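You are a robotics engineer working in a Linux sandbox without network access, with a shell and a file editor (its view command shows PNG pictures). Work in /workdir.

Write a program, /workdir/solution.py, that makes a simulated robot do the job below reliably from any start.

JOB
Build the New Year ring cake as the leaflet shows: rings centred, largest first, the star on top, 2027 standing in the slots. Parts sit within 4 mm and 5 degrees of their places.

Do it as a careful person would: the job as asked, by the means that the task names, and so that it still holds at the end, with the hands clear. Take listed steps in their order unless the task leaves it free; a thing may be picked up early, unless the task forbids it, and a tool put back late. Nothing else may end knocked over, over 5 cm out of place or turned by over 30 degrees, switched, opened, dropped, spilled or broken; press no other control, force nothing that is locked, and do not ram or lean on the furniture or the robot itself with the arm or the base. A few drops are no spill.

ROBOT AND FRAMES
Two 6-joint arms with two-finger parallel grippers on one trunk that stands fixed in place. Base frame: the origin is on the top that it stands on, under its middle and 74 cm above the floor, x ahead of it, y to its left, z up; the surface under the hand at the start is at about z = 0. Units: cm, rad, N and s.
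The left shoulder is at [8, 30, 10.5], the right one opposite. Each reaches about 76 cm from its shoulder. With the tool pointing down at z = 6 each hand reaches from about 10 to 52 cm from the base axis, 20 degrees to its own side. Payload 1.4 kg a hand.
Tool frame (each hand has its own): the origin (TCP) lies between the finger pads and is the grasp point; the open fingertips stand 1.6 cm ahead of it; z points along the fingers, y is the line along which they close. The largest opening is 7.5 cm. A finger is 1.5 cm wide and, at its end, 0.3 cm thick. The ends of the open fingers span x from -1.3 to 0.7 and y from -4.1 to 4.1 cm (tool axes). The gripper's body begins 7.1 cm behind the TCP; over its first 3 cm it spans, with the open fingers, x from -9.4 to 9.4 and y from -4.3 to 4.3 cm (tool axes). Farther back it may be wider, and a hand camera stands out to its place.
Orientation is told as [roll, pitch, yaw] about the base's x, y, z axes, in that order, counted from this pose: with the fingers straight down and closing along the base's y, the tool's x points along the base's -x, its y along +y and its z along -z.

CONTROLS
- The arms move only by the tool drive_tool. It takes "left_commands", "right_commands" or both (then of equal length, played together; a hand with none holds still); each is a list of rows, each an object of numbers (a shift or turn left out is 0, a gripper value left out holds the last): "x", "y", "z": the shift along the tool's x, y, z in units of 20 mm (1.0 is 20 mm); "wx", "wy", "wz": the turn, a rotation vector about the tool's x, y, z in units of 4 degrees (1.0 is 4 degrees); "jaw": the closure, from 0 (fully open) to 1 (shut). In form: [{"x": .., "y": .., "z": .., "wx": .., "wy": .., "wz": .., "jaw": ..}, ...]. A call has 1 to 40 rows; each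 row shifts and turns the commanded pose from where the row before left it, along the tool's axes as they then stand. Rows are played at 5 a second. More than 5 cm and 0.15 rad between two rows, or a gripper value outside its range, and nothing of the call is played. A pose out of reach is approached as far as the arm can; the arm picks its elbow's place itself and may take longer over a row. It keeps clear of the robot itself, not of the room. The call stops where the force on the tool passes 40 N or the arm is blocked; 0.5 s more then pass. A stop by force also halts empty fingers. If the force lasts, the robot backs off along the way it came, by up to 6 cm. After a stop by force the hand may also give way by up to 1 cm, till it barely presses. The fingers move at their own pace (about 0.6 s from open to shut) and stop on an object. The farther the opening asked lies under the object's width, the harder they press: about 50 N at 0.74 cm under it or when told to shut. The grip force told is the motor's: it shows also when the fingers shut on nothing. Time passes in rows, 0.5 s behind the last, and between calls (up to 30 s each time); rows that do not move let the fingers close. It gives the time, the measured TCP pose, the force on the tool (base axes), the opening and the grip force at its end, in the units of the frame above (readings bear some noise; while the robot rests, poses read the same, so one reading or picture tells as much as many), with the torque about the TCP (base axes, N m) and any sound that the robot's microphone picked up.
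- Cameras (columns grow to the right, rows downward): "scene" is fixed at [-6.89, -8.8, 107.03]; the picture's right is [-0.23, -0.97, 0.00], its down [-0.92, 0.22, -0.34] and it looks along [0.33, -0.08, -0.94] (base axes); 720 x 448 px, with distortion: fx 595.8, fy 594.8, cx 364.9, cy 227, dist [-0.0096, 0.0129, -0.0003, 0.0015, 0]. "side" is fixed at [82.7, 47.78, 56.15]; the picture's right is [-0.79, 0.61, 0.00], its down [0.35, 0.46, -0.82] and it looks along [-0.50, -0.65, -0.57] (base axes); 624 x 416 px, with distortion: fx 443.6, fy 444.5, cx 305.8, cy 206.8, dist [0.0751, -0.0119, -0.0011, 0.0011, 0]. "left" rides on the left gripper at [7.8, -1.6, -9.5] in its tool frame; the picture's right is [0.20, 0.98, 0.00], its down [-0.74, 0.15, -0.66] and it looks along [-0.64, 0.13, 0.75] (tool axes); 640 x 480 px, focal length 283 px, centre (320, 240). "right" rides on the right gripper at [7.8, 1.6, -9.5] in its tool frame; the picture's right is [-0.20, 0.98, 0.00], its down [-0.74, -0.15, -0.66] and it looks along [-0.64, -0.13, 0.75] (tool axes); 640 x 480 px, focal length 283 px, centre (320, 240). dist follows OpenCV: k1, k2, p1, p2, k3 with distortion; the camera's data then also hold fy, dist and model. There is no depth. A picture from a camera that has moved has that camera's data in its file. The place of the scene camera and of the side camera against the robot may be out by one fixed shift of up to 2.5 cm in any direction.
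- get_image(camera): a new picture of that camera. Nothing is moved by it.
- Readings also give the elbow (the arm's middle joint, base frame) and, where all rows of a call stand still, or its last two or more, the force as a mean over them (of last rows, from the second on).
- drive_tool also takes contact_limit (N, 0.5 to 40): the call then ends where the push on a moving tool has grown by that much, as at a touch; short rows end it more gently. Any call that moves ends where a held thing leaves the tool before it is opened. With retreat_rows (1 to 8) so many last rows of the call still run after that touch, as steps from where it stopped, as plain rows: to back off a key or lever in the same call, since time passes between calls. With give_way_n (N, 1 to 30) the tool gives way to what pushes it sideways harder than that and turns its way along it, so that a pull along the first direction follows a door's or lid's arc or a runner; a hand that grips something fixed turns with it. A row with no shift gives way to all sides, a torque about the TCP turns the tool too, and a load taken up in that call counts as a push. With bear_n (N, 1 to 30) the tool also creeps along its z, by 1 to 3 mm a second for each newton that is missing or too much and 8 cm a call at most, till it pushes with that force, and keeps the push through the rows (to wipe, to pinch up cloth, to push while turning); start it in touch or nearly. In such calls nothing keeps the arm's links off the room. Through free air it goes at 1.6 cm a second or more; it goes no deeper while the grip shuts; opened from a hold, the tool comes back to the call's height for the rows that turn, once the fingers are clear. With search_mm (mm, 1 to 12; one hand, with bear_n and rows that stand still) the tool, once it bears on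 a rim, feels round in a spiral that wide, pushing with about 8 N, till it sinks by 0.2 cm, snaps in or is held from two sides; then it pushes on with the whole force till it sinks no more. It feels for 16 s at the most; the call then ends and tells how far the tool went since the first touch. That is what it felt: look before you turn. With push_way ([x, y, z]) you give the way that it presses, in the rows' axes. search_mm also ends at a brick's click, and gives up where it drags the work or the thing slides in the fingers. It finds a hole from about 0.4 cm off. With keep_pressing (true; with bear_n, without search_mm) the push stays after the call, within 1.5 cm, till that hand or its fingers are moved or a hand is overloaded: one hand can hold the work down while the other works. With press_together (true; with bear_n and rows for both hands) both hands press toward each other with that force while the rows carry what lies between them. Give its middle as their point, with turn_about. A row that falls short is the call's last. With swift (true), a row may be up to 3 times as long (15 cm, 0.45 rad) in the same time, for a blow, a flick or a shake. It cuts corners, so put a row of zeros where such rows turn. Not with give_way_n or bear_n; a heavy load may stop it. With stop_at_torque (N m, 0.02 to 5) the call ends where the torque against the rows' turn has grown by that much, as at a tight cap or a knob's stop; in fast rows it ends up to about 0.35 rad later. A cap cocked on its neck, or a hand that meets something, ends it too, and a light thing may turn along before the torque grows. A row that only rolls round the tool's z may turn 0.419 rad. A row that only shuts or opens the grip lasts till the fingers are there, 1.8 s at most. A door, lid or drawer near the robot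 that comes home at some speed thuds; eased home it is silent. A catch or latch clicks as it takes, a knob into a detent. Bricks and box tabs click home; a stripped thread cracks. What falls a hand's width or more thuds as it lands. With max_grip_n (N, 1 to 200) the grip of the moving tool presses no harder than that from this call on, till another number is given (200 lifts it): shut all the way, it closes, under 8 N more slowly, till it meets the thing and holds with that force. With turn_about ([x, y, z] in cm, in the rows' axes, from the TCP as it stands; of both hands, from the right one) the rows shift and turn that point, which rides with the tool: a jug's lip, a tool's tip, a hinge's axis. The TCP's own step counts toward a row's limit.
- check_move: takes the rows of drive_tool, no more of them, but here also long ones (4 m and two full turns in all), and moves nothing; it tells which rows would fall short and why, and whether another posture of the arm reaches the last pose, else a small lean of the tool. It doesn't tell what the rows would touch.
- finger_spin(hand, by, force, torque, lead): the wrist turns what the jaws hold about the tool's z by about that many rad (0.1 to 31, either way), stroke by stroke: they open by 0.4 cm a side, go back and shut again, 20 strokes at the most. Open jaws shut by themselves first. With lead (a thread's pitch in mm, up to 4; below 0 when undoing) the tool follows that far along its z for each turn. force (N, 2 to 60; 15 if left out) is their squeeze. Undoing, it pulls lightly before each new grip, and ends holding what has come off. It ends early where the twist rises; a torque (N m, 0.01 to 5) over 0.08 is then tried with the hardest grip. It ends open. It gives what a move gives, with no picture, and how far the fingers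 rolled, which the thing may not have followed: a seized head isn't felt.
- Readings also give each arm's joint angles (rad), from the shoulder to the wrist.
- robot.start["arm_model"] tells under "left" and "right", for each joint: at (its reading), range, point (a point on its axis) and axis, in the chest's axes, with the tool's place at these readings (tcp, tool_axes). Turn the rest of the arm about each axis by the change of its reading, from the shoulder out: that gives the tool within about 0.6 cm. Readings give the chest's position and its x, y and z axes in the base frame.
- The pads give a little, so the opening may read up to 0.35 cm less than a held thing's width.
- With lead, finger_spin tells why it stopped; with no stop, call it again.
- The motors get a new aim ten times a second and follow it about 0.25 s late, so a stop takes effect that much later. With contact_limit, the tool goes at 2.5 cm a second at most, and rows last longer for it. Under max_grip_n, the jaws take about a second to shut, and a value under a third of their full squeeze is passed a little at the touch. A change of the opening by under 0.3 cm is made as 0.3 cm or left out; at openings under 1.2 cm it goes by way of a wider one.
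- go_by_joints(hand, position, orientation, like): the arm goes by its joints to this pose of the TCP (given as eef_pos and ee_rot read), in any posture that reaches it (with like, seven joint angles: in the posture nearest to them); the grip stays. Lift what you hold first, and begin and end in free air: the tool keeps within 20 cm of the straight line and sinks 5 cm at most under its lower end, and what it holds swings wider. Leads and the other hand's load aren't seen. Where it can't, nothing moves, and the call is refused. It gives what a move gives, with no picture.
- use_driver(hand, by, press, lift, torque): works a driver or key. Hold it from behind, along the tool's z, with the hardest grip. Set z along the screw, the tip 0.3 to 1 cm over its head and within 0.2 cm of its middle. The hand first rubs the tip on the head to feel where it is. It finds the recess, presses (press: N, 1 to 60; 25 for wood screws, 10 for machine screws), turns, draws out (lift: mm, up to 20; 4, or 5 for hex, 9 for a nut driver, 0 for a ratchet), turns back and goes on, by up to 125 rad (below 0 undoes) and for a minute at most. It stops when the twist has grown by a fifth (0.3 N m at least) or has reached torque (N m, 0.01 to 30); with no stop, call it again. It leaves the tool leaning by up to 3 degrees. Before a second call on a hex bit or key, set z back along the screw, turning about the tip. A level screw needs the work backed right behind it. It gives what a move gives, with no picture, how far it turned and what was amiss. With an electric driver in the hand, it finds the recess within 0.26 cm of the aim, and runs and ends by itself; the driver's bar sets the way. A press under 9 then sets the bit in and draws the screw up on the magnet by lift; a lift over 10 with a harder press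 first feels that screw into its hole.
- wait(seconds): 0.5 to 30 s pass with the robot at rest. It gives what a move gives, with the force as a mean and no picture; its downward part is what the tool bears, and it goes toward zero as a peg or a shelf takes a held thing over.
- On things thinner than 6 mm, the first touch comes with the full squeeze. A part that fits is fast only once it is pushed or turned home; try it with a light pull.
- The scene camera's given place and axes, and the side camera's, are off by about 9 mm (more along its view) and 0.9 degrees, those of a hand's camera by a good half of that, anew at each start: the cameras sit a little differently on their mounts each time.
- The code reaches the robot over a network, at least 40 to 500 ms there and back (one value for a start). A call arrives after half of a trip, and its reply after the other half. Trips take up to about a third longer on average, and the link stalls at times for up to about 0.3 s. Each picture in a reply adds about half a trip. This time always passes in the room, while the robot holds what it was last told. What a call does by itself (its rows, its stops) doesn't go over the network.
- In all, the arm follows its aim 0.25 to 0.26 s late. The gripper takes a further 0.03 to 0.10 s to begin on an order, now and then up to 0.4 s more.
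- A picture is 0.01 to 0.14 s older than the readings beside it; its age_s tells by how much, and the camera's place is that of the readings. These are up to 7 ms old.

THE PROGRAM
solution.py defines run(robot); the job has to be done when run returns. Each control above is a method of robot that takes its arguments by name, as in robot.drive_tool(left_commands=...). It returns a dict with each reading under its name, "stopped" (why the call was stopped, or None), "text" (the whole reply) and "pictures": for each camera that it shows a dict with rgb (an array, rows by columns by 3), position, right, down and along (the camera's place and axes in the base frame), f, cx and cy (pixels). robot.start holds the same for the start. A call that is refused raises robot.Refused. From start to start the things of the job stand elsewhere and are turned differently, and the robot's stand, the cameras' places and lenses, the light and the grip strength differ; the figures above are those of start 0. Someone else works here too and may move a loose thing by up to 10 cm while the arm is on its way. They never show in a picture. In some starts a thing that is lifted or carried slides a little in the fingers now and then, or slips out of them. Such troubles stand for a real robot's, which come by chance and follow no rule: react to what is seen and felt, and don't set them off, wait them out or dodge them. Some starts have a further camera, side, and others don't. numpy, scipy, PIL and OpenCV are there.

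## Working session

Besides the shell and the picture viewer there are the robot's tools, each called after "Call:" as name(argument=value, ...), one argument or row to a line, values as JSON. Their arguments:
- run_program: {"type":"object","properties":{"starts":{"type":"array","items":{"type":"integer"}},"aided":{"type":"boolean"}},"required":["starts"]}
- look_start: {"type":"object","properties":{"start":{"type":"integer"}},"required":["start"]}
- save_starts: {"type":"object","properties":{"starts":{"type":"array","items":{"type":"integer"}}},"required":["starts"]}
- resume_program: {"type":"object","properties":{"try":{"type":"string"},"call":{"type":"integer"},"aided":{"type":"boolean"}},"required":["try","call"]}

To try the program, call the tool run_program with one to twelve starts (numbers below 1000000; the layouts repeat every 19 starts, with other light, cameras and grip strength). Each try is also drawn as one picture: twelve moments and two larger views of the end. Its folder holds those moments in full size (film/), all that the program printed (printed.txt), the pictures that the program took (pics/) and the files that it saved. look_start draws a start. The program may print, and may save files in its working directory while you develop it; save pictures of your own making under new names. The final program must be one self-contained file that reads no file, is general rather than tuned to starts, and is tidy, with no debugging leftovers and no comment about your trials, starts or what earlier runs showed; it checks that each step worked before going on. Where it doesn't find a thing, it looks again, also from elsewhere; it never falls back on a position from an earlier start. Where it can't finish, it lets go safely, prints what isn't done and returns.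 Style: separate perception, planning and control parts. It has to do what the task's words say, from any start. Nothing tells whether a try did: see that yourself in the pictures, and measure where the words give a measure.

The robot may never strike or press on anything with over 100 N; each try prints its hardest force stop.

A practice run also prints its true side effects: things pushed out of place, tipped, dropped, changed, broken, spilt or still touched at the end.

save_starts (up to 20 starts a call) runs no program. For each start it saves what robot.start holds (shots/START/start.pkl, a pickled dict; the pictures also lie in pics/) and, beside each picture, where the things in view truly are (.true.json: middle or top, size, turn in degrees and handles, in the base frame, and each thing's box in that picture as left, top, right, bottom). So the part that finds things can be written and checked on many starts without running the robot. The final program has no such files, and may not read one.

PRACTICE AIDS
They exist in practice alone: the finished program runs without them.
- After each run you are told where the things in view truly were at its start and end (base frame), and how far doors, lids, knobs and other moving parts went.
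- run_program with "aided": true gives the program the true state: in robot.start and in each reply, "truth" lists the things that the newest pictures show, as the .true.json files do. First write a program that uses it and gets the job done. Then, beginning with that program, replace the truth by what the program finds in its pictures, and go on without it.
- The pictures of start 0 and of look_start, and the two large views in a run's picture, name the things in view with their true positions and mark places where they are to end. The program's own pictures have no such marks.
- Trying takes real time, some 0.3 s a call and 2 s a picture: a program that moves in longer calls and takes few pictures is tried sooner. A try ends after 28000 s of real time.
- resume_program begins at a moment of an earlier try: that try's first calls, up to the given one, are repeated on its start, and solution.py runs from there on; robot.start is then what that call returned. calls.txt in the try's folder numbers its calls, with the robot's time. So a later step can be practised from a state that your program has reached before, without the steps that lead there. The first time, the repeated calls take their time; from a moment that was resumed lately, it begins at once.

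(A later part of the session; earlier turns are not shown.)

```bash
cd /workdir; cat src/75_handling.py
```

```text
# ======================================================================================
# Control: moving one part
# ======================================================================================


class Handling:
    """One transfer of a part, in which the hand's camera checks each step.

    start and goal are where this camera has the part and its seat, so its own error cancels.
    A part that is seated already and can slide is only pushed into place.
    """

    slides = True

    def __init__(self, table, part, plan):
        self.table, self.part, self.plan = table, part, plan
        self.arm, self.grip = plan.arm, plan.grip
        self.start, self.goal = part.pose, plan.goal
        self.room = table.room(part)
        self.held = Held(part, plan.grip, plan.grasp, plan.grasp)
        self.error = np.eye(4)
        self.lifted = self.board_seen = False
        self.crowded = isinstance(part, Ring) and on_a_ring(part.pose)
        way = origin(self.goal) - origin(self.start)
        self.seated = (self.slides and length(way) < NUDGE and abs(way[2]) < 0.5
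                       and tilt_of(self.start) < 0.1)

    @property
    def pick(self):
        return self.start @ self.plan.stance @ self.plan.grasp

    @property
    def held_pose(self):
        return self.arm.tool @ inverse(self.held.grasp)

    def run(self):
        self.approach()
        try:
            self.descend()
            self.take()
            self.move()
        except Trouble:
            if self.lifted and self.gripping():
                self.set_aside()
            raise
        finally:
            self.let_go()
        self.sight(0.5)
        if self.table.over_board(self.goal) and not self.board_seen:
            self.table.in_doubt = True

    def board_error(self, view, pose):
        """What takes the board to where the view has it, with the part at this pose on it."""
        table = self.table
        hiding = (dict(table.toppings()) | {self.part: pose}).items()
        if table.over_board(pose):
            if (error := board_error(view, table.board, table.stack(), hiding)) is not None:
                self.error, self.board_seen = error, True
        return self.error

    def refined(self, view, pose):
        return pose

    def sight(self, doubt):
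        """Measures the part where it rests."""
        part, view = self.part, self.arm.look()
        among = view.among(self.table.others(part))
        fit = measure_resting(among, part, self.start, doubt)
        if not fit.sound:
            fit = measure_resting(among, part, self.start, 2 * doubt, 0.05)
        part.lost = not fit.sound
        if part.lost:
            raise Trouble(f"{part.name} is not where it was")
        step = to_step(inverse(self.start) @ fit.pose)
        error = self.board_error(view, fit.pose)
        part.pose = self.refined(view.moved(inverse(error)),
                                 straightened(inverse(error) @ fit.pose))
        self.start = straightened(error @ part.pose)
        part.lost = length(step[:3]) > 2.5 or length(step[3:]) > 0.25
        if part.lost:
            raise Trouble(f"{part.name} has moved")

    def approach(self):
        arm, part, opening = self.arm, self.part, self.grip.opening
        stand = standing_back(arm, lifted(self.pick, part.lift), self.room, opening)
        arm.go(arm.solve(stand), self.table.room(), opening)
        self.sight(1.5)
        arm.line(lifted(self.pick, part.lift))
        arm.settle(lifted(self.pick, part.lift), 0.15)
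        self.sight(0.4)

    def descend(self):
        arm = self.arm
        arm.line(lifted(self.pick, 0.35), learn=False)
        arm.settle(lifted(self.pick, 0.35), 0.12, 2)
        arm.lower(self.pick)
        if arm.tool[2, 3] > self.pick[2, 3] + 0.25:
            arm.lower(self.pick)
        if arm.tool[2, 3] > self.pick[2, 3] + 0.55:
            raise Trouble(f"the fingers did not get down beside {self.part.name}")
        if self.crowded:
            arm.settle(self.pick)

    def take(self):
        """Closes the fingers; where the hold is shallow, once more from lower down."""
        for last_try in (False, True):
            self.close()
            reached = inverse(self.start @ self.plan.stance) @ self.arm.tool
            self.held = Held(self.part, self.grip, self.plan.grasp, reached)
            self.track()
            rise = self.held.values[2]
            if last_try or rise > -self.part.shallowest or self.crowded:
                return
            self.arm.release(self.grip.opening)
            self.arm.lower(lifted(self.arm.tool, max(rise, -0.6)))

    def pick_up(self):
        sunk = self.room.sunk(self.part.body(self.held_pose))
        self.arm.line(lifted(self.arm.tool, max(self.part.lift, sunk + 1.0)))

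    def move(self):
        self.lifted = True
        if self.seated:
            self.track(self.plan.goal, may_jump=False)
            return self.align(self.plan.goal)
        if not self.table.over_board(self.start) and tilt_of(self.start) < 0.2:
            self.part.home = self.start
        self.pick_up()
        self.track()
        self.deliver(self.plan.goal)

    def track(self, seat=None, may_jump=True):
        """Measures the part in the fingers, and the seat that it is to go to."""
        if not self.gripping():
            self.part.lost = True
            raise Trouble(f"{self.part.name} is not in the fingers")
        view = self.arm.look()
        self.held.update(view.among(self.table.others(self.part)), self.arm.tool, may_jump)
        if seat is not None and self.table.over_board(seat):
            seen = self.find_seat(view, seat)
            self.goal = levelled(seen, seen[2, 3])

    def find_seat(self, view, seat):
        return self.board_error(view, self.held_pose) @ seat

    def carry(self, tool):
        load = self.part.body(inverse(self.held.grasp))[::1 + len(self.part.spheres) // 16]
        joints = self.arm.solve(tool)
        if joint_margin(joints) < -0.2:
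            raise Trouble(f"the {self.arm.side} arm cannot reach")
        self.error, self.board_seen = np.eye(4), False
        self.arm.travel(plan_route(self.arm, joints, self.room, self.grip.width, load), speed=2.5)

    def set_aside(self):
        """Puts the part down on a tray, to be taken anew."""
        stops = self.table.stops(self.part)
        cost = (handling_cost(self.arm, self.part, stops, self.grip, self.room,
                              self.held.grasp[None])[0]
                + 0.03 * length(origin(stops) - origin(self.held_pose)))
        if np.isfinite(cost).any():
            self.goal = stops[cost.argmin()]
            self.arm.line(lifted(self.arm.tool, 1.5))
            self.deliver(self.goal)

    def let_go(self):
        arm, part = self.arm, self.part
        if self.lifted:
            part.lost = not self.gripping()
            pose = self.held_pose
            if part.lost or tilt_of(self.goal) < 0.1:
                pose = levelled(pose, TRAY_TOP if part.lost else self.goal[2, 3])
            self.start = part.pose = pose
        opening = min(max(self.grip.width + self.spare_opening, arm.opening), FULL_OPENING)
        arm.release(opening)
        self.withdraw(opening)

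    def withdraw(self, opening):
        above = lifted(self.arm.tool, self.part.lift)
        self.arm.line(above)
        self.arm.line(standing_back(self.arm, above, self.room, opening), speed=3.0)


class RingHandling(Handling):
    """Lays a ring down. A fingertip on the soft ring below would pull that out of shape and
    place, so the ring is let go from where the fingertips are still clear of it."""

    spare_opening = 1.0
    TIP_CLEARANCE = 0.4

    def refined(self, view, pose):
        """Measures a stacked ring again at its known height, and checks the one below."""
        table, height = self.table, self.table.stack_height(pose)
        if height is None:
            return pose
        ray = origin(pose) - view.eye
        guess = levelled(shift(*ray * (height - pose[2, 3]) / ray[2]) @ pose, height)
        fit = measure_stacked(view, self.part, guess, 0.2)
        self.part.pose = fit.pose if fit.sound else guess
        for below in [ring for ring in table.stack() if ring.pose[2, 3] < height - 0.7][-1:]:
            fit = measure_stacked(view.among([self.part]), below, below.pose, 0.5)
            moved, aside = (length((origin(fit.pose) - origin(other))[:2])
                            for other in (below.pose, below.goal(table.board)))
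            table.in_doubt |= fit.share < 0.4 or moved > 0.22 or aside > 0.33
        return self.part.pose

    def close(self):
        """Presses briefly, so that the pads bed in, and then holds lightly."""
        arm, ring = self.arm, self.part
        least = 0.76 * self.grip.width
        arm.grip(0.0, ring.squeeze)
        if arm.opening > least:
            arm.play([{}], max_grip_n=2.5)
        if arm.opening < least:
            ring.pose = ring.pose @ turn("z", np.pi / len(ring.sides))
            raise Trouble(f"{ring.name} gives too much in the fingers")
        if arm.opening > self.grip.width + 0.25:
            raise Trouble(f"the fingers have closed on more than {ring.name}")

    def gripping(self):
        return self.arm.holding and self.arm.opening > 0.55 * self.grip.width

    def pick_up(self):
        arm, ring, grasp = self.arm, self.part, self.held.flat_grasp
        if ring.swing:
            poses = ring.swung(arm.tool @ inverse(grasp), np.arange(1, 7) / 6, self.held.squash)
            arm.travel(arm.solve(poses @ grasp), speed=2.0)
        super().pick_up()

    def landing(self, shares):
        """The ring's poses as it is swung down, with its far side on the wall below."""
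        ring, squash = self.part, self.held.squash
        beyond = ring.middle + 0.2 - ring.far_side(squash)
        beyond *= bool(ring.swing and on_a_ring(self.goal))
        return ring.swung(self.goal @ shift(y=beyond), shares, squash)

    @property
    def hover(self):
        """The height above its seat at which the ring is let go."""
        return max(self.TIP_CLEARANCE - fingertip_height(self.held.flat_grasp, self.arm.opening),
                   0.1 if self.part.swing else 0.2)

    def deliver(self, seat):
        arm, held = self.arm, self.held
        self.carry(lifted(self.landing(1.0) @ held.grasp, 2.0))
        self.track(seat)
        if self.part.swing:
            shares = np.linspace(1, 0, 7)
            tools = self.landing(shares) @ between(held.flat_grasp, held.grasp, shares)
            heights = 0.1 + (1 - shares) * self.hover
            arm.travel(arm.solve(lifted(tools, heights)), speed=1.5)
            self.track(seat)
        self.align(seat)

    def align(self, seat):
        """Brings the ring over its place, barely lifted."""
        def tool(higher=0.0):
            return lifted(self.goal @ self.held.flat_grasp, self.hover + higher)

        arm = self.arm
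        arm.line(tool(0.15), learn=False)
        for _ in range(4):
            arm.settle(tool(), 0.08, 3)
            self.track(seat, may_jump=False)
            error = origin(tool()) - origin(arm.tool)
            if length(error[:2]) < 0.1 and abs(error[2]) < 0.15:
                break


class Pushing(Handling):
    """Pushes a stacked ring into place with the shut fingertips. What is on it rides along."""

    def run(self):
        arm, ring = self.arm, self.part
        self.outward = unit((origin(ring.pose) - origin(self.goal)) * (1, 1, 0))
        self.riders, self.pushed = self.table.above(ring), False
        self.approach()
        try:
            self.descend()
            self.move()
        finally:
            self.withdraw(0.0)
        self.sight(0.4)
        self.table.in_doubt |= bool(self.riders) or not self.board_seen

    def sight(self, doubt):
        """Measures the ring. Till it has been pushed, its former place counts as much."""
        table, ring, view = self.table, self.part, self.arm.look()
        error = self.board_error(view, ring.pose)
        view = view.moved(inverse(error))
        fit = measure_stacked(view.among(table.others(ring)), ring, ring.pose, min(doubt, 0.6))
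        if not fit.sound:
            raise Trouble(f"{ring.name} is not where it was")
        self.start = error @ fit.pose
        way = (origin(fit.pose) - origin(ring.pose)) * (1.0 if self.pushed else 0.5)
        for part in [ring, *self.riders * self.pushed]:
            part.pose = shift(*way) @ part.pose

    def move(self):
        arm, beside, depth = self.arm, self.pick, STANDOFF
        for _ in range(3):
            left = (origin(self.part.pose) - origin(self.goal)) @ self.outward
            if left < 0.12:
                break
            depth, self.pushed = depth + left, True
            arm.push(shift(*-depth * self.outward) @ beside, -self.outward)
            arm.line(beside, learn=False)
            self.sight(0.6)


class SolidHandling(Handling):
    """Stands a part in its seat, feeling about for that if need be, or sets it on a tray."""

    slides = False
    spare_opening = 1.5
    PROBES = [(0, 0), (0, 0), (0.16, 0), (-0.16, 0), (0, 0.22), (0, -0.22), (0.3, 0), (-0.3, 0)]

    def close(self):
        self.arm.grip(self.grip.width - 0.4, self.part.squeeze)

    def gripping(self):
        return self.arm.holding and self.arm.grip_force > 1.0

    def check_room(self, tool):
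        """Makes sure that the hand has room with the part as it has come to sit in it."""
        joints = self.arm.solve(tool)
        clearance, _ = room_for(self.arm, joints, self.room, self.grip.width)
        if joint_margin(joints) < -0.2 or min(clearance, own_clearance(self.arm, joints)) < -1.0:
            raise Trouble(f"{self.part.name} sits too far askew in the fingers")

    def deliver(self, seat):
        def tool(height):
            return lifted(self.goal @ shift(*probe) @ self.held.grasp, height)

        arm, hover, probe, rim = self.arm, self.part.seat_depth + 0.35, (0, 0), -np.inf
        self.check_room(tool(0.0))
        self.carry(tool(hover + 1.5))
        self.track(seat)
        self.check_room(tool(0.0))
        for probe in self.PROBES:
            arm.line(tool(hover), learn=False)
            for _ in range(3):
                arm.settle(tool(hover), 0.05, 3)
                self.track(seat)
                if length((origin(tool(hover)) - origin(arm.tool))[:2]) < 0.07:
                    break
            if not self.table.over_board(seat):
                return arm.lower(tool(-0.8), 0.25)
            arm.lower(tool(-0.25))
            self.track(may_jump=False)
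            height = self.held_pose[2, 3] - self.goal[2, 3]
            if height < max(0.22, rim - 0.45):
                return
            if height > self.part.seat_depth + 0.15:
                self.held.sink(arm.tool, height - self.part.seat_depth + 0.15)
            rim = max(rim, self.held_pose[2, 3] - self.goal[2, 3])
        raise Trouble(f"{self.part.name} does not go into its seat")


class StarHandling(SolidHandling):
    """Puts the star's peg into the top ring, wherever that is, and then centres the two."""

    slides = True

    def find_seat(self, view, seat):
        top, error = self.table.rings[-1], self.board_error(view, self.held_pose)
        if not self.seated:
            fit = measure_resting(view, top, error @ top.pose, 0.2, 0.005)
            if fit.share > 0.5 and fit.count > 25:
                hole = origin(fit.pose) + (RING_HEIGHT - PEG_LENGTH) * UP
                return shift(*hole - origin(seat)) @ seat
        return error @ seat

    def deliver(self, seat):
        super().deliver(seat)
        if self.table.over_board(seat):
            self.seated = True
            self.track(seat, may_jump=False)
            self.align(seat)

    def align(self, seat):
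        """Eases the star off the top ring and draws that along by the peg."""
        arm, height = self.arm, self.arm.tool[2, 3] + 0.25
        for count in range(4):
            error = to_step(inverse(self.goal) @ self.held_pose)
            if not self.board_seen or length(error[:2]) < 0.15 and abs(error[5]) < 0.04:
                break
            tool = self.goal @ self.held.grasp
            if not count:
                arm.line(lifted(arm.tool, 0.25), learn=False)
            arm.settle(lifted(tool, height - tool[2, 3]), 0.05, 3)
            self.track(seat, may_jump=False)


def handling_for(part):
    return {Ring: RingHandling, Star: StarHandling, Figure: SolidHandling}[type(part)]
```

```bash
cd /workdir; cat src/80_builder.py
```

```text
# ======================================================================================
# Control: looking for things
# ======================================================================================


TIME_ALLOWED = 2480.0


class Scout:
    """Finds the board and the parts: roughly from afar, then exactly with a hand's camera."""

    LOOKOUT = np.array([0.0, -0.05, 1.5, 1.45, np.pi / 2, 0.0])

    def __init__(self, robot, arms, table):
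        self.robot, self.arms, self.table = robot, arms, table
        self.first_overview = []
        self.corrections = {camera: np.eye(4) for camera in ("scene", "side")
                            if camera in robot.start["pictures"]}

    def mind_the_time(self):
        if max(arm.time for arm in self.arms) > TIME_ALLOWED:
            raise Defeat("the time is up")

    def park(self, but=None):
        for arm in self.arms:
            if arm is not but and length(arm.joints - arm.parked) > 0.3:
                arm.go(arm.parked, self.table.room())

    def overviews(self):
        """Views of the whole table: by the fixed cameras, then by the raised hands."""
        for camera, correction in self.corrections.items():
            self.park()
            picture = self.robot.get_image(camera=camera)["pictures"][camera]
            yield camera, fixed_view(picture, correction)
        for arm in self.arms:
            self.park(but=arm)
            arm.go(self.LOOKOUT, self.table.room())
            yield arm.side, arm.look()

    def find_board(self):
        for camera, view in itertools.chain(self.overviews(), self.overviews()):
            if (seen := find_board(view)) is not None:
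                return camera, view, seen
        raise Defeat("the board is nowhere to be seen")

    def survey(self):
        table = self.table
        camera, view, seen = self.find_board()
        table.board = levelled(seen, 0.0)
        view = view.moved(table.board @ inverse(seen))
        if camera in self.corrections:
            self.corrections[camera] = table.board @ inverse(seen)
        spots = spots_about(origin(table.board) + TRAY_TOP * UP, 60.0, 0.35)
        for ring in table.rings:
            scores = spot_ring(view, ring, spots)
            if scores.max() > 0.88:
                ring.pose = shift(*spots[scores > scores.max() - 0.02].mean(0))
                ring.lost = False
        table.map_ground()
        self.first_overview = [(camera, view)]
        distances = [length(origin(arm.foot) - origin(table.board)) for arm in self.arms]
        for arm, distance in zip(self.arms, distances):
            arm.handicap = min((distance - min(distances)) / 10, 2.0)

    def take_stock(self):
        """While the board is bare: calibrates the arms, and finds the parts and their trays."""
        table = self.table
        for arm in sorted(self.arms, key=lambda arm: -arm.handicap):
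            if not arm.calibration.sightings:
                self.park(but=arm)
                arm.calibrate(table)
        for part in table.parts:
            if part.lost:
                self.find(part, self.first_overview)
        table.map_ground()
        for rings in table.batches():
            _, view = self.look_at(np.mean([origin(ring.pose) for ring in rings], 0), [], self.arms)
            yaw = measure_heading(view, rings, yaw_of(table.board) - np.pi / 2) if view else 0.0
            for ring in rings:
                ring.pose = upright(*origin(ring.pose), yaw)
        zero, seven = table.figures[YEAR.index("0")], table.figures[YEAR.index("7")]
        if zero.pose[:3, 0] @ seven.pose[:3, 0] < 0:
            zero.pose = zero.pose @ turn("z", np.pi)
        table.map_trays()

    def hints(self, part, views):
        """Places where the part may be, the likeliest first."""
        table = self.table
        if part.pose is not None:
            yield origin(part.pose)
        spots = spots_about(WORKPLACE + TRAY_TOP * UP, REACH, 0.4)
        astray = np.maximum(outside(region_around(table.ground), spots), 0)
        spots, astray = spots[astray < 20], astray[astray < 20]
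        for _, view in itertools.chain(views, self.overviews()):
            if isinstance(part, Ring):
                scores = spot_ring(view, part, spots)
            else:
                view = view.moved()
                for other in table.known():
                    hide_part(view, other, other.pose, 4)
                scores = spot_solids(view, spots)
            yield from peaks(spots, scores - 0.015 * astray, 1 if isinstance(part, Ring) else 3)

    def find(self, part, views=()):
        """Looks for a lost part till it turns up, or another that may be lying on it."""
        for spot in self.hints(part, views):
            eyes, arms = [], self.arms
            while len(eyes) < 3:
                arm, view = self.look_at(spot, eyes, arms)
                if view is None:
                    break
                eyes, arms = [*eyes, view.eye], [arm]
                if len(eyes) > 1:
                    self.examine(spot, arm.views[-4:])
                if not part.lost or part.pose is not None and self.table.in_doubt:
                    part.searches = 0
                    return
        part.searches += 1
        raise (Trouble if part.searches < 2 else Defeat)(f"{part.name} is nowhere to be seen")

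    def look_at(self, target, eyes, arms, front=None):
        """The arm that can look at the target best, and its view; None if it is out of reach."""
        self.mind_the_time()
        room = self.table.room()
        (cost, joints), arm = min(((plan_view(arm, target, eyes, room, front), arm)
                                   for arm in arms), key=lambda plan: plan[0][0])
        if not np.isfinite(cost):
            return arm, None
        self.park(but=arm)
        arm.go(joints, room)
        arm.views.append(arm.look())
        return arm, arm.views[-1]

    def examine(self, spot, views):
        """Takes note of all the lost parts that the views show near the spot."""
        table = self.table
        for view, part in itertools.product(views, table.known()):
            if not isinstance(part, Ring):
                hide_part(view, part, part.pose)
        kinds = {part.name: part for part in table.parts if part.lost}.values()
        views, taken = [view.among(table.known()) for view in views], []
        for kind, pose in recognise(views, kinds, table.search_spots(spot, 11.0)):
            part = next((part for part in table.parts if part.lost and part.name == kind.name), None)
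            if part and not any(part.clashes(pose, other) for other in taken):
                part.pose, part.lost = straightened(pose), False
                taken.append(part)
                table.in_doubt |= table.over_board(pose)

    def inspect(self):
        """Measures anew all that is on the board; from more sides if any is not as it was."""
        table, views, eyes = self.table, [], []
        parts, stack = table.left_on_board(), table.stack()
        middle, top = (origin(table.rings[level].goal(table.board))
                       for level in (len(stack) // 2, len(stack) * 4 // 5))
        slots = apply(table.board, (SLOT_AHEAD + 2, 0.0, 5.0)), UP - table.board[:3, 0]
        poses = {}
        for target, front in [slots if table.toppings() else (middle, None), (top, None)] * 2:
            if (view := self.look_at(target, eyes, self.arms, front)[1]) is None:
                continue
            eyes.append(view.eye)
            if (error := board_error(view, table.board, stack, table.toppings())) is not None:
                views.append(view.moved(inverse(error)))
            if len(views) > 1:
                poses = {part: measure_in_views([view.among(table.others(part)) for view in views],
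                                                part, 0.6) for part in parts}
                if all(pose is not None and length(origin(pose) - origin(part.pose)) < 0.25
                       for part, pose in poses.items()):
                    break
        table.in_doubt = False
        if not views:
            return self.follow_board()
        for part, pose in poses.items():
            part.lost, part.pose = pose is None, part.pose if pose is None else pose
        for part in poses:
            part.lost &= not any(tilt_of(other.pose) < 0.06 for other in table.above(part))

    def follow_board(self):
        """Finds the board again, and takes it that what stood on it has gone along."""
        table = self.table
        seen = levelled(self.find_board()[2], 0.0)
        for part in table.on_board():
            part.pose = seen @ inverse(table.board) @ part.pose
        table.board = seen


# ======================================================================================
# Control: the job
# ======================================================================================


class Builder:
    MOVES_PER_PART = 12
    TROUBLES = 25

    def __init__(self, robot):
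        self.robot = robot
        self.arms = [Arm(robot, "right"), Arm(robot, "left")]
        self.table = Table([arm.foot for arm in self.arms])
        self.scout = Scout(robot, self.arms, self.table)
        self.figures = []
        self.inspected = False

    def build(self):
        for arm in self.arms:
            arm.wake()
        self.scout.survey()
        for _ in range(self.TROUBLES):
            try:
                while self.step():
                    self.scout.mind_the_time()
                return
            except (Trouble, self.robot.Refused) as trouble:
                print(f"Trouble: {trouble}")
        raise Defeat("too much has gone wrong")

    def step(self):
        """Does the next thing that the job needs; tells whether there was any."""
        table = self.table
        if table.in_doubt:
            self.scout.inspect()
            self.inspected = True
        elif not table.trays:
            self.scout.take_stock()
        elif lost := [part for part in table.parts if part.lost]:
            self.scout.find(lost[0])
        elif (part := self.next_part()) is not None:
            self.advance(part)
        else:
            table.in_doubt = not self.inspected
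            return table.in_doubt
        return True

    def in_place(self, part):
        """Whether the part is near enough to its place; the aim is closer while it lies free."""
        if part.lost or self.table.board is None:
            return False
        aside, up, turned_by = part.offset(self.table.board)
        load = len(self.table.above(part))
        limit = 0.37 + 0.01 * load if load or part.nudges > 1 else part.aim
        return aside < limit and up < 0.4 and turned_by < 0.07

    def next_part(self):
        """The first part, in the leaflet's order, that is not in its place."""
        table = self.table
        for part in [*table.rings, table.star]:
            if not self.in_place(part):
                return part
        if not self.figures:
            for figure, slot in plan_figures(self.arms, table):
                figure.slot = slot
                self.figures.append(figure)
        return next((figure for figure in self.figures if not self.in_place(figure)), None)

    def advance(self, part):
        """Takes one step toward putting the part in its place."""
        table = self.table
        first, kind = part, Pushing
        if not (table.pushable(part) and (plan := plan_push(self.arms, table, part)).cost < 25):
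            first = table.next_to_move(part)
            kind = handling_for(first)
            plan = plan_move(self.arms, table, first, aside=first is not part)
        if not np.isfinite(plan.cost):
            raise Defeat(f"{first.name} is out of reach")
        self.scout.park(but=plan.arm)
        first.moves += 1
        if first.moves > self.MOVES_PER_PART:
            raise Defeat(f"{first.name} does not get to its place")
        first.nudges += length(origin(plan.goal) - origin(first.pose)) < NUDGE
        for arm in self.arms:
            arm.views.clear()
        self.inspected = False
        handling = kind(table, first, plan)
        pick = handling.pick
        try:
            handling.run()
        except (Trouble, self.robot.Refused):
            first.failed_picks.append(pick)
            table.in_doubt |= table.over_board(first.pose) and bool(table.stack())
            raise

    def finish(self):
        """Lets go, takes the hands away and tells what is not done."""
        try:
            for arm in self.arms:
                if arm.holding:
                    arm.release(FULL_OPENING)
            self.scout.park()
        except (Trouble, self.robot.Refused) as trouble:
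            print(f"The arms could not be parked: {trouble}")
        left = [part.name for part in self.table.parts if not self.in_place(part)]
        print(f"Not in place: {', '.join(left)}." if left else "The cake is built.")


def run(robot):
    builder = Builder(robot)
    try:
        builder.build()
    except (Defeat, Trouble, robot.Refused) as defeat:
        print(f"Giving up: {defeat}")
    builder.finish()
```

```bash
cd /workdir; sed -n 84,228p src/60_plan.py; cat src/70_arm.py
```

```text
        return np.maximum(np.minimum(near, NEIGHBOURS_TOP + radii - height), far).max(-1)


class Table:
    """What is known of the board, the parts and the ground that they stand on."""

    def __init__(self, feet):
        self.feet = feet
        self.board = None
        self.rings = [Ring(level) for level in range(RING_COUNT)]
        self.star = Star()
        self.figures = [Figure(digit, slot) for slot, digit in enumerate(YEAR)]
        self.parts = [*self.rings, self.star, *self.figures]
        self.ground = [apply(foot, 8 * circle(8)) for foot in feet]
        self.trays = []
        self.in_doubt = False

    def known(self):
        return [part for part in self.parts if not part.lost]

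    def others(self, part):
        return [other for other in self.known() if other is not part]

    def map_ground(self):
        """Takes the ground under the board and under the parts found so far as known."""
        self.ground.append(apply(self.board, np.stack(grid((-14, 14), (-13, 13), (0,)), -1)))
        self.ground += [origin(part.pose) + (part.radius + 2) * circle(12)
                        for part in self.known()]

    def batches(self):
        """The rings to either side of the board, where each lot lies on its own tray."""
        batches = ([ring for ring in self.rings if not self.over_board(ring.pose)
                    and side * apply(inverse(self.board), origin(ring.pose))[1] > 0]
                   for side in (-1, 1))
        return [rings for rings in batches if rings]

    def map_trays(self):
        self.trays = [region_around([origin(ring.pose) + ring.radius * circle(12)
                                     for ring in rings]) for rings in self.batches()]

    def stack(self):
        """The rings on the board, from the lowest up."""
        return sorted((part for part in self.on_board() if isinstance(part, Ring)),
                      key=lambda ring: ring.pose[2, 3])

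    def toppings(self):
        """The other parts on the board, with their poses."""
        return [(part, part.pose) for part in self.on_board() if not isinstance(part, Ring)]

    def stack_height(self, pose):
        """The exact height of a ring at this pose if it lies level in the stack, or None."""
        level = round((pose[2, 3] - DISC_TOP) / RING_HEIGHT)
        aside = length((origin(pose) - origin(self.rings[0].goal(self.board)))[:2])
        stacked = level >= 0 and aside < 2.5 and tilt_of(pose) < 0.06
        return DISC_TOP + level * RING_HEIGHT if stacked else None

    def over_board(self, pose):
        return (np.abs(apply(inverse(self.board), origin(pose))[:2]) < BOARD_HALF).all()

    def on_board(self):
        return [part for part in self.known() if self.over_board(part.pose)]

    def left_on_board(self):
        """The parts on the board, and the lost ones that were last seen resting there."""
        return [part for part in self.parts if part.pose is not None and self.over_board(part.pose)
                and not (part.lost and part.pose[2, 3] < BOARD_TOP)]

    def above(self, part):
        """The parts that are stacked higher than this one."""
        ways = {other: apply(other.pose, other.centre) - apply(part.pose, part.centre)
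                for other in self.others(part)}
        return [other for other, way in ways.items() if way[2] > 0.6 and length(way[:2]) < 2.5]

    def room(self, without=None, moved=None):
        poses = {part: part.pose for part in self.parts
                 if part.pose is not None and part is not without} | (moved or {})
        columns = [column for part, pose in poses.items() for column in part.columns(pose)]
        columns += [POLE] + [(*origin(foot)[:2], 3.5, 9.0) for foot in self.feet]
        spheres = np.vstack([np.zeros((0, 4))] + [part.body(pose) for part, pose in poses.items()])
        unseen = any(part.pose is None for part in self.parts)
        return Surroundings(np.array(columns), spheres, unseen * (UNSEEN_PARTS_TOP - CLUTTER_TOP),
                            region_around(self.ground), region_around(self.ground + [HOME_GROUND]),
                            self.trays)

    def covering(self, part, pose, above):
        """The other parts that lie on this one, or would if it had this pose."""
        def covers(other):
            apart = other.body(other.pose)[:, None] - part.body(pose) * (1, 1, 1, -1)
            near = length(apart[..., :2]) < apart[..., 3] - 0.3
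            return near.any() and apart[..., 2][near].mean() > above

        return list(filter(covers, self.others(part)))

    def pushable(self, part):
        """Whether the part is a ring that lies in the stack and only needs a push."""
        aside, up, tilt = part.offset(self.board)
        return (isinstance(part, Ring) and aside < NUDGE and up < 0.4 and tilt < 0.06
                and part.nudges < 5)

    def next_to_move(self, part):
        """The part itself, or what has to be cleared away before it can go to its place."""
        blocking = (self.covering(part, part.pose, 0.6)
                    + self.covering(part, part.goal(self.board), -0.6))
        for _ in self.parts:
            if blocking:
                part = max(blocking, key=lambda other: other.body(other.pose)[:, 2].mean())
                blocking = self.covering(part, part.pose, 0.6)
        return part

    def search_spots(self, middle, radius):
        """Where a part may rest near this place: on the ground or on top of the rings."""
        spots = spots_about(np.r_[middle[:2], 0.6], radius, 0.45)
        for top in self.stack()[-1:]:
            if length((origin(top.pose) - middle)[:2]) < radius + 4:
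                spots = np.vstack([spots] + [spots_about(origin(top.pose) + up * UP, top.radius, 0.35)
                                             for up in (-2.2, -0.8, 0.6, RING_HEIGHT)])
        return spots

    def stops(self, part, stance=np.eye(4)):
        """Poses in which the part can be put down for a while: on the trays, or at the
        place from which it was taken."""
        spots = origin(self.board) + np.stack(grid(span(40, 3), span(54, 3), (TRAY_TOP,)), -1)
        on_tray = np.any([outside(tray, spots) < -part.radius for tray in self.trays], 0)
        x, y, radius, _ = self.room(part).columns.T
        apart = (np.hypot(spots[:, :1] - x, spots[:, 1:2] - y) - radius).min(1)
        spots = spots[on_tray & (apart > part.radius + 1.5)]
        spots = spots[::1 + len(spots) // 20]
        stops = (shift(*spots.T)[:, None] @ headings(12, stance)).reshape(-1, 4, 4)
        if part.home is not None and tilt_of(stance) < 0.2:
            if all(part.gap(part.home, other) > 0.2 for other in self.others(part)):
                stops = np.concatenate([stops, part.home @ part.sides])
        return stops


def room_for(arm, joints, room, opening, load=None):
    """The clearance of the arm in these postures, and its overhang."""
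    frames = [arm.calibration.base() @ frame for frame in link_frames(np.nan_to_num(joints))]
    spheres = hand_spheres(arm.side, opening)
    if load is not None:
        spheres = np.vstack([spheres, load])
    forearm = np.stack([origin(frames[3]), (origin(frames[2]) + origin(frames[3])) / 2], -2)
    centres = np.concatenate([apply(frames[6], spheres[:, :3]), forearm], -2)
    radii = np.r_[spheres[:, 3], 5.0, 4.0]
    beside = length(centres[..., :2] - origin(arm.foot)[:2] * (1, -1)) - PARKED_ARM_RADIUS - radii
    return (np.minimum(room.clearance(centres, radii), beside.min(-1)),
# ======================================================================================
# Control: one arm
# ======================================================================================


class Trouble(Exception):
    """A step did not go as it should."""


class Defeat(Exception):
    """The job cannot be finished."""


def steps_along(path):
    """The tool's steps from one posture to the next, along its own axes."""
    poses = forward(path)
    return to_step(inverse(poses[:-1]) @ poses[1:])


def jaw_for(opening):
    return float(np.clip(1 - opening / FULL_OPENING, 0, 1))


class Arm:
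    """Moves one arm to true tool poses, leading each joint by what its friction takes."""

    FRICTION = np.array([0.005, 0.005, 0.011, 0.010, 0.010, 0.008])
    LOAD_FRICTION = np.array([0.0, 0.25, 0.0, 0.0, 0.0, 0.0])
    PRESLIDE = np.array([0.0032, 0.001, 0.0005, 0.0015, 0.003, 0.0015])

    def __init__(self, robot, side):
        self.robot = robot
        self.side = side
        self.foot = shift(*robot.start["arm_model"][side]["point"][0][:2])
        self.calibration = Calibration(self.foot, nominal_mount(side))
        self.friction = self.FRICTION
        self.handicap = 0.0
        self.views = []
        self.parked = np.array([2.15 if side == "left" else -2.15, 0.2, 1.3, 1.4, np.pi / 2, 0.0])
        self.holding = False
        self.note(robot.start)
        self.aim = self.readings

    def note(self, reply):
        pose = shift(*reply[f"{self.side}_eef_pos"])
        pose[:3, :3] = Rotation.from_euler("xyz", reply[f"{self.side}_ee_rot"]).as_matrix()
        self.readings = backward(inverse(self.foot) @ pose @ FINGERS_DOWN)
        if np.isnan(self.readings).any():
            self.readings = np.delete(reply[f"{self.side}_joint angles"], 2)
        self.time = reply["time"]
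        self.opening = reply[f"{self.side}_gripper_width"]
        self.grip_force = reply[f"{self.side}_grip_force"]
        if "left the tool" in (reply["stopped"] or ""):
            self.holding = False

    @property
    def tool(self):
        return self.calibration.tool(self.readings)

    @property
    def joints(self):
        return self.calibration.true_joints(self.readings)

    def solve(self, tools):
        return backward(inverse(self.calibration.base()) @ tools)

    def anchor(self, readings):
        """Gives the arm an absolute aim, from which later rows count."""
        pose = self.foot @ forward(readings) @ FINGERS_DOWN
        angles = Rotation.from_matrix(pose[:3, :3]).as_euler("xyz")
        self.note(self.robot.go_by_joints(hand=self.side, position=origin(pose).tolist(),
                                          orientation=angles.tolist()))
        self.aim = readings

    def play(self, rows, **options):
        for first in range(0, len(rows), 40):
            reply = self.robot.drive_tool(**{f"{self.side}_commands": rows[first:first + 40]},
                                          **options)
            self.note(reply)
            if reply["stopped"]:
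                self.aim = self.readings
                raise Trouble(f"the {self.side} arm was stopped: {reply['stopped']}")

    def load_factor(self, readings):
        return 1 + self.LOAD_FRICTION * np.abs(gravity_torques(readings))

    def follow(self, path, opening=None):
        """Runs through true joint angles, one row for each."""
        if np.isnan(path).any():
            raise Trouble(f"the {self.side} arm cannot reach")
        wanted = self.calibration.readings(np.asarray(path))
        steps = np.diff([self.readings, *wanted], axis=0)
        lead, aims = self.aim - self.readings, [self.aim]
        for readings, step, band in zip(wanted, steps, self.friction * self.load_factor(wanted)):
            stuck = np.abs(readings - self.readings) < 0.025
            full = np.sign(step) * np.maximum(band, stuck * np.sign(step) * lead)
            lead = full + (lead - full) * np.exp(-np.abs(step) / self.PRESLIDE)
            aims.append(np.clip(readings + lead, JOINT_LOW, JOINT_HIGH))
        counts = 1 + (extent(steps_along(aims)) / 4.4).astype(int)
        moves = steps_along(np.vstack([aims[0]] + [np.linspace(a, b, count + 1)[1:] for a, b, count
                                                   in zip(aims, aims[1:], counts)]))
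        moves /= np.repeat([2.0, np.radians(4)], 3)
        rows = [dict(zip(("x", "y", "z", "wx", "wy", "wz"), move.tolist())) for move in moves]
        if opening is not None:
            rows[0]["jaw"] = jaw_for(opening)
        self.play(rows)
        self.aim = aims[-1]
        return steps[-3:].sum(0)

    def travel(self, corners, opening=None, speed=3.0, learn=True):
        """Goes through postures on straight lines in joint space, easing in and out."""
        corners = np.array([self.joints, *corners])
        if joint_margin(corners[1:]).min() < -0.2:
            raise Trouble(f"the {self.side} arm cannot reach")
        dense = np.vstack([np.linspace(a, b, 20, endpoint=False)
                           for a, b in zip(corners, corners[1:])] + [corners[-1:]])
        way = np.r_[0, np.cumsum(extent(steps_along(dense)))]
        count = int(np.ceil(way[-1] / speed)) + 3
        pace = np.minimum(1, np.minimum((np.arange(count) + 1) / 2,
                                        0.14 * (count - np.arange(count)) ** 1.5))
        marks = np.cumsum(pace) / pace.sum() * way[-1]
        path = np.stack([np.interp(marks, way, column) for column in dense.T], -1)
        last = self.follow(path, opening)
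        if learn:
            met = np.sign(last) * (self.aim - self.readings) / self.load_factor(self.readings)
            met = np.clip(met, 0.4 * self.FRICTION, 2.0 * self.FRICTION)
            self.friction = self.friction + 0.15 * (met - self.friction) * (np.abs(last) > 0.015)

    def line(self, tool, opening=None, speed=1.5, learn=True):
        """Goes straight to a tool pose."""
        corners = self.solve(between(self.tool, tool, np.linspace(0, 1, 5)[1:]))
        self.travel(corners, opening, speed, learn)

    def settle(self, tool, tolerance=0.08, tries=4):
        """Works the joints to where the tool is within tolerance (cm) of the pose."""
        for _ in range(tries):
            error = to_step(inverse(tool) @ self.tool)
            if length(error[:3]) < tolerance and length(error[3:]) < 0.015:
                break
            now, goal = self.joints, self.solve(tool)
            goal = np.where(np.abs(goal - now) > 0.0008, goal, now)
            self.follow([(now + goal) / 2, goal])

    def lower(self, tool, step=0.35):
        """Lets the tool down to a pose step by step, or till something bears it."""
        while (left := self.tool[2, 3] - tool[2, 3]) > 0.1:
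            wanted = min(step, left)
            self.follow(self.solve(lifted(tool, left - wanted * np.array([0.5, 1.0]))))
            if left - (self.tool[2, 3] - tool[2, 3]) < 0.4 * wanted:
                break

    def push(self, tool, way, step=0.2):
        """Edges the tool along the way up to a pose, with care not to pass that."""
        for _ in range(14):
            if (left := (origin(tool) - origin(self.tool)) @ way) < 0.04:
                break
            short = left - min(max(step, left / 2), left) * np.array([0.5, 1.0])
            self.follow(self.solve(shift(*np.outer(-way, short)) @ tool))

    def go(self, joints, room, opening=FULL_OPENING):
        """Goes round all that is in the way, with an empty hand."""
        route = plan_route(self, joints, room, max(opening, self.opening))
        self.travel(route, opening, speed=3.7)
        if np.abs(self.aim - self.readings).max() > 0.035:
            try:
                self.anchor(self.calibration.readings(joints))
            except self.robot.Refused:
                self.anchor(self.readings)

    def grip(self, opening, force):
        self.holding = True
        self.play([{"jaw": jaw_for(opening)}], max_grip_n=force)

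    def release(self, opening):
        self.holding = False
        self.play([{"jaw": jaw_for(opening)}], max_grip_n=200.0)

    def picture(self):
        return self.robot.get_image(camera=self.side)["pictures"][self.side]

    def look(self):
        view = View(self.picture(), self.calibration.camera(self.readings))
        view.hide_hand(self.tool, self.opening)
        return view

    def wake(self):
        self.anchor(raised(self, self.joints, 16.0))
        self.travel([raised(self, self.joints, 24.0), self.parked], FULL_OPENING, speed=3.7)

    def calibrate(self, table):
        """Looks at the board from many postures, and learns from that where the hand is.
        An arm that does not see enough of it is left out of the work."""
        room, shots = table.room(), []
        for count in (9, 14):
            for posture in plan_calibration(self, table.board, room, count)[len(shots):]:
                self.go(posture, room)
                shots.append((self.readings, self.picture()))
            calibration = fit_calibration(self.foot, self.side, shots, self.opening, table.board)
            if calibration is not None:
                self.calibration = calibration
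                return
        self.handicap = np.inf
```

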